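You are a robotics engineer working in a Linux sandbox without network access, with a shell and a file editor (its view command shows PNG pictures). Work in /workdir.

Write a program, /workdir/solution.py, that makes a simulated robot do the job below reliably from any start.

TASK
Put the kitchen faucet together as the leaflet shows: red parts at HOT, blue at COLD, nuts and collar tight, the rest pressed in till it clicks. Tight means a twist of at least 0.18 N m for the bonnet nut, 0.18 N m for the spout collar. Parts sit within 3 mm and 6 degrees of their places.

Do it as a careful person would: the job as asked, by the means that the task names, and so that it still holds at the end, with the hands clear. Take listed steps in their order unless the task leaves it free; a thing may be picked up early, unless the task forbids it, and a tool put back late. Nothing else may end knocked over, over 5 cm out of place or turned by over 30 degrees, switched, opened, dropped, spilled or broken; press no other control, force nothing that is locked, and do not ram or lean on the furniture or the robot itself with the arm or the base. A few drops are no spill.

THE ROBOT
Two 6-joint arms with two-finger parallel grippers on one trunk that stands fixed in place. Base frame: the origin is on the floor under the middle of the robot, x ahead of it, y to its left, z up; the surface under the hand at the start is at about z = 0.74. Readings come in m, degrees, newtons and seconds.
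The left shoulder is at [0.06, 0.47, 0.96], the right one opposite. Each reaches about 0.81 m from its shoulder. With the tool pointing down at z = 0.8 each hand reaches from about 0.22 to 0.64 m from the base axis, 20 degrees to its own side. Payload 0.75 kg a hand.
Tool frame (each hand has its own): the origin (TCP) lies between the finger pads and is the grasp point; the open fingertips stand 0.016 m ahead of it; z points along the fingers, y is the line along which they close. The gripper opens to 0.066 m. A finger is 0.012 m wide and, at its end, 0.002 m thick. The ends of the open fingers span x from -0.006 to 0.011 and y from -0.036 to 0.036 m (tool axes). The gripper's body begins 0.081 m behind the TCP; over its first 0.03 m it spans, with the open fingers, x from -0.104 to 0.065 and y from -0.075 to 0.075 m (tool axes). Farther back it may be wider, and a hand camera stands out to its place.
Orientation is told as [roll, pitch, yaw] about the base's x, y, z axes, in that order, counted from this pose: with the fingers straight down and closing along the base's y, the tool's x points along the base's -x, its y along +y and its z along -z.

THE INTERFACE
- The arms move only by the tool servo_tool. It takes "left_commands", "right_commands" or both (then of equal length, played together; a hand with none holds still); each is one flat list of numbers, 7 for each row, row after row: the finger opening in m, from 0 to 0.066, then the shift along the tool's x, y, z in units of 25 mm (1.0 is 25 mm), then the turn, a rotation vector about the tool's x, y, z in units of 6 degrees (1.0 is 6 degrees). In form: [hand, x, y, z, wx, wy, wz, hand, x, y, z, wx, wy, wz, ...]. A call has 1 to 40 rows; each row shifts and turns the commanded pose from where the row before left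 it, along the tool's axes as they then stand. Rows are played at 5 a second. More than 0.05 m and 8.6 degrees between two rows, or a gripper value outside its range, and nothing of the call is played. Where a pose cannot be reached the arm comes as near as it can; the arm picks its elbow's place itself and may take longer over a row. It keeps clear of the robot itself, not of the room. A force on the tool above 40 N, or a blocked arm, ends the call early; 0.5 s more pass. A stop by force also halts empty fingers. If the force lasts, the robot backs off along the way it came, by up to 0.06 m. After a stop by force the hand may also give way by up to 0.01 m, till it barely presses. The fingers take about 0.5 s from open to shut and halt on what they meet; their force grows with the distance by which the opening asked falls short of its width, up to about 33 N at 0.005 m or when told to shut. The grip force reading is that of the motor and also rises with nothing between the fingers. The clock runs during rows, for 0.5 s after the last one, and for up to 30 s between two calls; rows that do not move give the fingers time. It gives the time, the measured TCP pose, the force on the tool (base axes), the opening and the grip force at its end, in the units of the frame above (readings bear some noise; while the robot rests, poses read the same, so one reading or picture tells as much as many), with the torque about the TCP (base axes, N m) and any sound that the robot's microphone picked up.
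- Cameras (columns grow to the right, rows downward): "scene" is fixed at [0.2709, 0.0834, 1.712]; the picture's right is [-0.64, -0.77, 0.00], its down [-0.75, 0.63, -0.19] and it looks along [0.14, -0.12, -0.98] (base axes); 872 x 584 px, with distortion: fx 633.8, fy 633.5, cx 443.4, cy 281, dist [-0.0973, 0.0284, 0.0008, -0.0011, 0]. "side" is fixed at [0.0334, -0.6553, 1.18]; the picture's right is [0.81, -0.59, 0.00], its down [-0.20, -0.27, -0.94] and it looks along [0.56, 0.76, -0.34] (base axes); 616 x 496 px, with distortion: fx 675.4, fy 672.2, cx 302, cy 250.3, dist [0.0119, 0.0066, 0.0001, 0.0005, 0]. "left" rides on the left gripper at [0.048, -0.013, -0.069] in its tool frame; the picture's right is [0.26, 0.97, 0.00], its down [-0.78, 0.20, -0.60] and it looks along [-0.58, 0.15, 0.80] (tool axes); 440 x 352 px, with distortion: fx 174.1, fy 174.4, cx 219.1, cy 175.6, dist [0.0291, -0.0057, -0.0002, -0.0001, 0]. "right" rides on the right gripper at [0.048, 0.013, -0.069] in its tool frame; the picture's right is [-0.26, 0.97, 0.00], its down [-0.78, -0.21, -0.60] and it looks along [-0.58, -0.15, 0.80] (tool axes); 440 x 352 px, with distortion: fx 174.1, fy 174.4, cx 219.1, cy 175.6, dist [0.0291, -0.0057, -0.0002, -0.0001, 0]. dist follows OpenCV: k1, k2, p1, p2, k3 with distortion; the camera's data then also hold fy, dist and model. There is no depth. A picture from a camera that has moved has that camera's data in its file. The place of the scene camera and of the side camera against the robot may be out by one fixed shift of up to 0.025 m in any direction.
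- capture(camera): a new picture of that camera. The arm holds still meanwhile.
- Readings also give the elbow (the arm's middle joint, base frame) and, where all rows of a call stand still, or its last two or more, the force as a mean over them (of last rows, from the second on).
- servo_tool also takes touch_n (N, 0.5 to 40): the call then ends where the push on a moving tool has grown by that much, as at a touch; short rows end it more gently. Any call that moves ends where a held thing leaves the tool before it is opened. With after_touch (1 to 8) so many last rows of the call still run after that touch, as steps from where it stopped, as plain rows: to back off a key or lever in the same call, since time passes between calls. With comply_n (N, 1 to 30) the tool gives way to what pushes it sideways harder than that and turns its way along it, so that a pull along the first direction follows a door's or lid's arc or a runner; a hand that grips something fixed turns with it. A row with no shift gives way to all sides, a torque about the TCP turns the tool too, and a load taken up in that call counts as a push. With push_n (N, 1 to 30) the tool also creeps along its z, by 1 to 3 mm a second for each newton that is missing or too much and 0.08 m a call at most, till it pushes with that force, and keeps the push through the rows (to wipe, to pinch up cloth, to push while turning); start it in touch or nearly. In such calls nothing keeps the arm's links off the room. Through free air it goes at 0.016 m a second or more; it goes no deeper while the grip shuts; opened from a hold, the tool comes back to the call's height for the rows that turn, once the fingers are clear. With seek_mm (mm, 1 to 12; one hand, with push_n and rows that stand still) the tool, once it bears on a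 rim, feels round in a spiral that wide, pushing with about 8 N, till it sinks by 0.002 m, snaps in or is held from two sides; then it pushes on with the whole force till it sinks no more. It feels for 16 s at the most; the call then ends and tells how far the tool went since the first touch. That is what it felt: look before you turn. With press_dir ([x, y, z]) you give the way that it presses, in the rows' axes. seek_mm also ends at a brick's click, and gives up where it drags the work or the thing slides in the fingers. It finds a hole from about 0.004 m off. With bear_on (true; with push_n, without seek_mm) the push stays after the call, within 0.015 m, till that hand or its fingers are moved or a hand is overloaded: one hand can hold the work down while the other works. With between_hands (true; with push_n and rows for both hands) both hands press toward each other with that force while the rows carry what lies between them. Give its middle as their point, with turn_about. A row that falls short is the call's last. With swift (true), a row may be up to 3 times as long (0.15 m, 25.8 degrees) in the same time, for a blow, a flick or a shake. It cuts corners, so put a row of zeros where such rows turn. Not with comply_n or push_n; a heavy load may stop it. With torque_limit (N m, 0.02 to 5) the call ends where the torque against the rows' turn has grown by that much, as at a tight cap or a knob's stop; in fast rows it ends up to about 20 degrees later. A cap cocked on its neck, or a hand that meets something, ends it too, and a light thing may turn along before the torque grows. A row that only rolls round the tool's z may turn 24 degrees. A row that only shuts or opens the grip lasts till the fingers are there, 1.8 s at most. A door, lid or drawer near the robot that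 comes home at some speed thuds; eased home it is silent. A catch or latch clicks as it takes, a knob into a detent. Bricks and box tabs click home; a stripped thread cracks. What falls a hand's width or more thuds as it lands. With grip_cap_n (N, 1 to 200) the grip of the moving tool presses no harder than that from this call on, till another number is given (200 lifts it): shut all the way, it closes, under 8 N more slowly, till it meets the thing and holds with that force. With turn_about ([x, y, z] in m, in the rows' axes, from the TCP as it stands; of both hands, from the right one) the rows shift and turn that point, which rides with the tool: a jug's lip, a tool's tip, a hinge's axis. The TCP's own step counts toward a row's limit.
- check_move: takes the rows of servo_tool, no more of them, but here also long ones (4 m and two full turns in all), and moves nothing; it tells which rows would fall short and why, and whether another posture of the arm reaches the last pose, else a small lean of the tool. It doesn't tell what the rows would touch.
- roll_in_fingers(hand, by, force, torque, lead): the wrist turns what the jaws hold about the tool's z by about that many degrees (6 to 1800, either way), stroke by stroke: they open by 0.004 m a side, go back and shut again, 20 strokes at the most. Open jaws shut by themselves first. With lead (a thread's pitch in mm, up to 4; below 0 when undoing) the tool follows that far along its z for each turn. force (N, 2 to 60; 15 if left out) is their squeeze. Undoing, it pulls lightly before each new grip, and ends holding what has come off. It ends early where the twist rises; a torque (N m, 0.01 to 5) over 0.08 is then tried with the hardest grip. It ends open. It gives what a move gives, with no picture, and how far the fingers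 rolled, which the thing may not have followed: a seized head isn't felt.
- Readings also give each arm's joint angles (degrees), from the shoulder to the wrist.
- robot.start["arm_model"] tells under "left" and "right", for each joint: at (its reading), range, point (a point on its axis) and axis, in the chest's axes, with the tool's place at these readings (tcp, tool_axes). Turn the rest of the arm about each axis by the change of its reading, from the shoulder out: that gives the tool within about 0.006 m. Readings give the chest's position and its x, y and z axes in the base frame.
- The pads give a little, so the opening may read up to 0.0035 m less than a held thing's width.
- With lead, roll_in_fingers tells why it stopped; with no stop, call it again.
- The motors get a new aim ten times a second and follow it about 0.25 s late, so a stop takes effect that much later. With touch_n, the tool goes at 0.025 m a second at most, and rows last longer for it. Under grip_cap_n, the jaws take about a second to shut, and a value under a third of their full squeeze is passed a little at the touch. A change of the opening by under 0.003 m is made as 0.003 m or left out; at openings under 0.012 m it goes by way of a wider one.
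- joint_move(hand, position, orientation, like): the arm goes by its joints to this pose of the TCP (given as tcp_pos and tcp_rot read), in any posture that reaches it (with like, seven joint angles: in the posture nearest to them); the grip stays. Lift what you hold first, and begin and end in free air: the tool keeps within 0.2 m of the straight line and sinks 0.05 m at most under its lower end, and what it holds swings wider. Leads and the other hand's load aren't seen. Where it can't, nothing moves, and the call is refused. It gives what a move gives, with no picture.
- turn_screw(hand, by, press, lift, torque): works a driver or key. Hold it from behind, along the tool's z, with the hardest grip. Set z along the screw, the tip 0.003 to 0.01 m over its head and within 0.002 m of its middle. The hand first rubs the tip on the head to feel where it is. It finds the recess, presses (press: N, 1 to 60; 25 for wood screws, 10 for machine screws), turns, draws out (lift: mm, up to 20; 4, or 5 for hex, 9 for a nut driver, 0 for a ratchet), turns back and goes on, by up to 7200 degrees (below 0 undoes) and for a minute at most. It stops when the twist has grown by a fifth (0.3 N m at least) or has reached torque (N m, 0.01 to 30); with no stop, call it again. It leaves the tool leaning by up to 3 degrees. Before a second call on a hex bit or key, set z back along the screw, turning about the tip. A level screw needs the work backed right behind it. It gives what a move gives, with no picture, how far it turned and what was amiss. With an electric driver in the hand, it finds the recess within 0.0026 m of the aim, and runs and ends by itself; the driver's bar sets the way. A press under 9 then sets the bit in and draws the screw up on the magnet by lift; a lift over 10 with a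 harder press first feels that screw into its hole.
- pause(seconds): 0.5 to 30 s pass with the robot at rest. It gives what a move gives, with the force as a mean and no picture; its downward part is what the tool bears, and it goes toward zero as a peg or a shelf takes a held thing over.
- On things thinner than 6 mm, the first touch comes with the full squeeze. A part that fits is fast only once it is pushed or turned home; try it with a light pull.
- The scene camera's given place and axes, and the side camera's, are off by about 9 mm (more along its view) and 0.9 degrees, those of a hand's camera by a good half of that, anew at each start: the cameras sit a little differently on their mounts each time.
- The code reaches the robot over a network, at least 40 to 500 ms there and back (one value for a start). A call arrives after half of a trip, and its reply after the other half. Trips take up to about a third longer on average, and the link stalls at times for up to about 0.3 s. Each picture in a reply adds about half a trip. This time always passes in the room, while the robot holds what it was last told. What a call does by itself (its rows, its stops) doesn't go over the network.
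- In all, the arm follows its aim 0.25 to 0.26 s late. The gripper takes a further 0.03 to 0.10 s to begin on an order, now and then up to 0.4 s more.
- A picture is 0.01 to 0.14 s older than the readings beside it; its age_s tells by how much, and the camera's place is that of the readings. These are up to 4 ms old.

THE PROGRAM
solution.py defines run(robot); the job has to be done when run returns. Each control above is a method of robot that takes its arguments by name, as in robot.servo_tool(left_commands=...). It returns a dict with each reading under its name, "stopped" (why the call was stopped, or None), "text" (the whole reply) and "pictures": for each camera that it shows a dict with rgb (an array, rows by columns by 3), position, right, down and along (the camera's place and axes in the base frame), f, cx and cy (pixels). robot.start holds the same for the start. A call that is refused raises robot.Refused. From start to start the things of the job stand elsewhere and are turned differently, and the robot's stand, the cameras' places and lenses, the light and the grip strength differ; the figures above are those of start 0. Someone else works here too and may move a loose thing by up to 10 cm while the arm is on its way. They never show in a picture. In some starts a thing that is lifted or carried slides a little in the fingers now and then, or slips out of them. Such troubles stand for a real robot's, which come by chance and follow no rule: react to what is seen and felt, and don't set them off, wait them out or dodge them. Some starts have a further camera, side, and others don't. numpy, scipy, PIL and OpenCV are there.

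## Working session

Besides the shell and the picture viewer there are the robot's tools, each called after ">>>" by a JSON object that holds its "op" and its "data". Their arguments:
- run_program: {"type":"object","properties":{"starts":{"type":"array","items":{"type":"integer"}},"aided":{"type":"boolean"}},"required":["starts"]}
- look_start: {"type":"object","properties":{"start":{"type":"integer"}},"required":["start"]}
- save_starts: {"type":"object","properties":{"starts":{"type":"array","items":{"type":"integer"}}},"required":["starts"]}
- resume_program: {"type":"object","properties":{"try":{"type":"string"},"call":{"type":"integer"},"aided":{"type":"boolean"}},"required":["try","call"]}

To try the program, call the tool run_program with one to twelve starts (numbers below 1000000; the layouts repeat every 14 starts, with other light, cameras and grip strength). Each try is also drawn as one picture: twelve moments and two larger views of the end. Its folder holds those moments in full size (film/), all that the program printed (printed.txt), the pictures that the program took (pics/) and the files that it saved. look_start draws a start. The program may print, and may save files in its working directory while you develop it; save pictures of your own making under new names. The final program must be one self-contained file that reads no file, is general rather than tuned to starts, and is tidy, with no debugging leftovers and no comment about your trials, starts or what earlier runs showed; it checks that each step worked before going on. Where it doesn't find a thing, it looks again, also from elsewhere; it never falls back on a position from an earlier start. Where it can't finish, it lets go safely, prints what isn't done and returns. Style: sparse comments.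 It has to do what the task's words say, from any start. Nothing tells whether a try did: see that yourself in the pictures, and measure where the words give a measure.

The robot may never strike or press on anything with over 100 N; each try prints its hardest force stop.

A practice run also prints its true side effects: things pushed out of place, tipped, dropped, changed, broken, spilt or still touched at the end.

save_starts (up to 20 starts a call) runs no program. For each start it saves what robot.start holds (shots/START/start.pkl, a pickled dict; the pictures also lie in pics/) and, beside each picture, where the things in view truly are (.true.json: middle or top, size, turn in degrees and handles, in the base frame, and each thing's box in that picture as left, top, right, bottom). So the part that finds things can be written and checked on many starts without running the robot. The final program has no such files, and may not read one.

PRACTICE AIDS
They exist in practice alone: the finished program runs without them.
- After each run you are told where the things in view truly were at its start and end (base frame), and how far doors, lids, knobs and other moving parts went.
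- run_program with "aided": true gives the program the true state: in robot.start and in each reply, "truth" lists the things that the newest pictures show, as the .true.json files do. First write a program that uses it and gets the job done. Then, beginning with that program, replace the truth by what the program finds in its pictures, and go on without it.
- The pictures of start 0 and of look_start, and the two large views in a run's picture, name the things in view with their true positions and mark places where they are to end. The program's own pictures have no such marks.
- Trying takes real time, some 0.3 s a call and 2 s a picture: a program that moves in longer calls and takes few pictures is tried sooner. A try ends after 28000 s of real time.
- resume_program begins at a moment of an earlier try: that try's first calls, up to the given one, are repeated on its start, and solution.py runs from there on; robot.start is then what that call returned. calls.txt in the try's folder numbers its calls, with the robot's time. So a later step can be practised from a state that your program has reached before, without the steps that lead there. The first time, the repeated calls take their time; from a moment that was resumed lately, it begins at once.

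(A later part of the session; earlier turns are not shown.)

View /workdir/v/a.png

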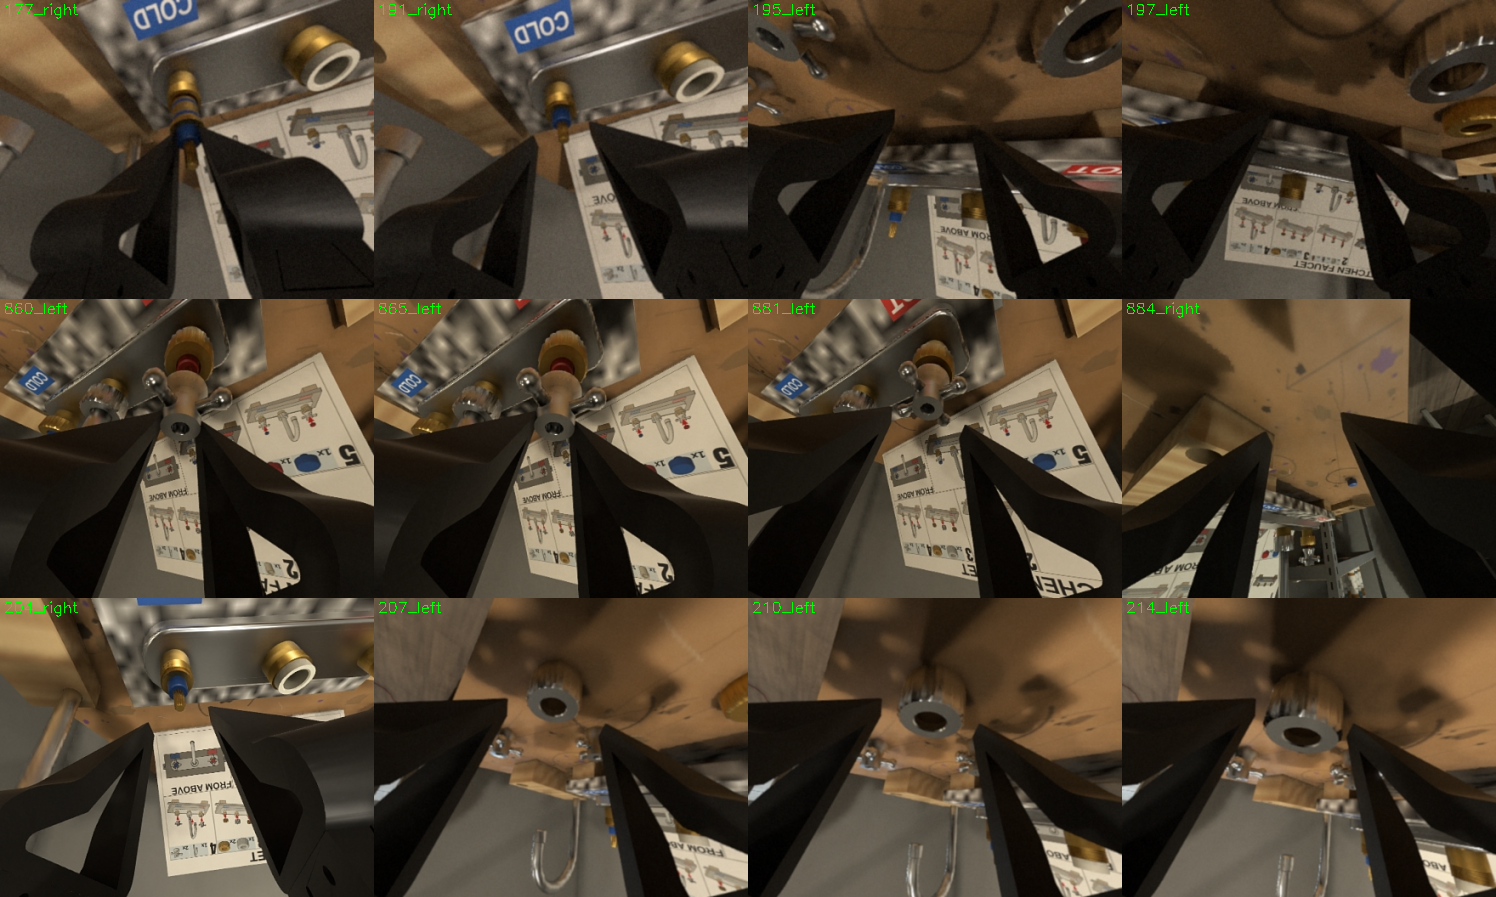

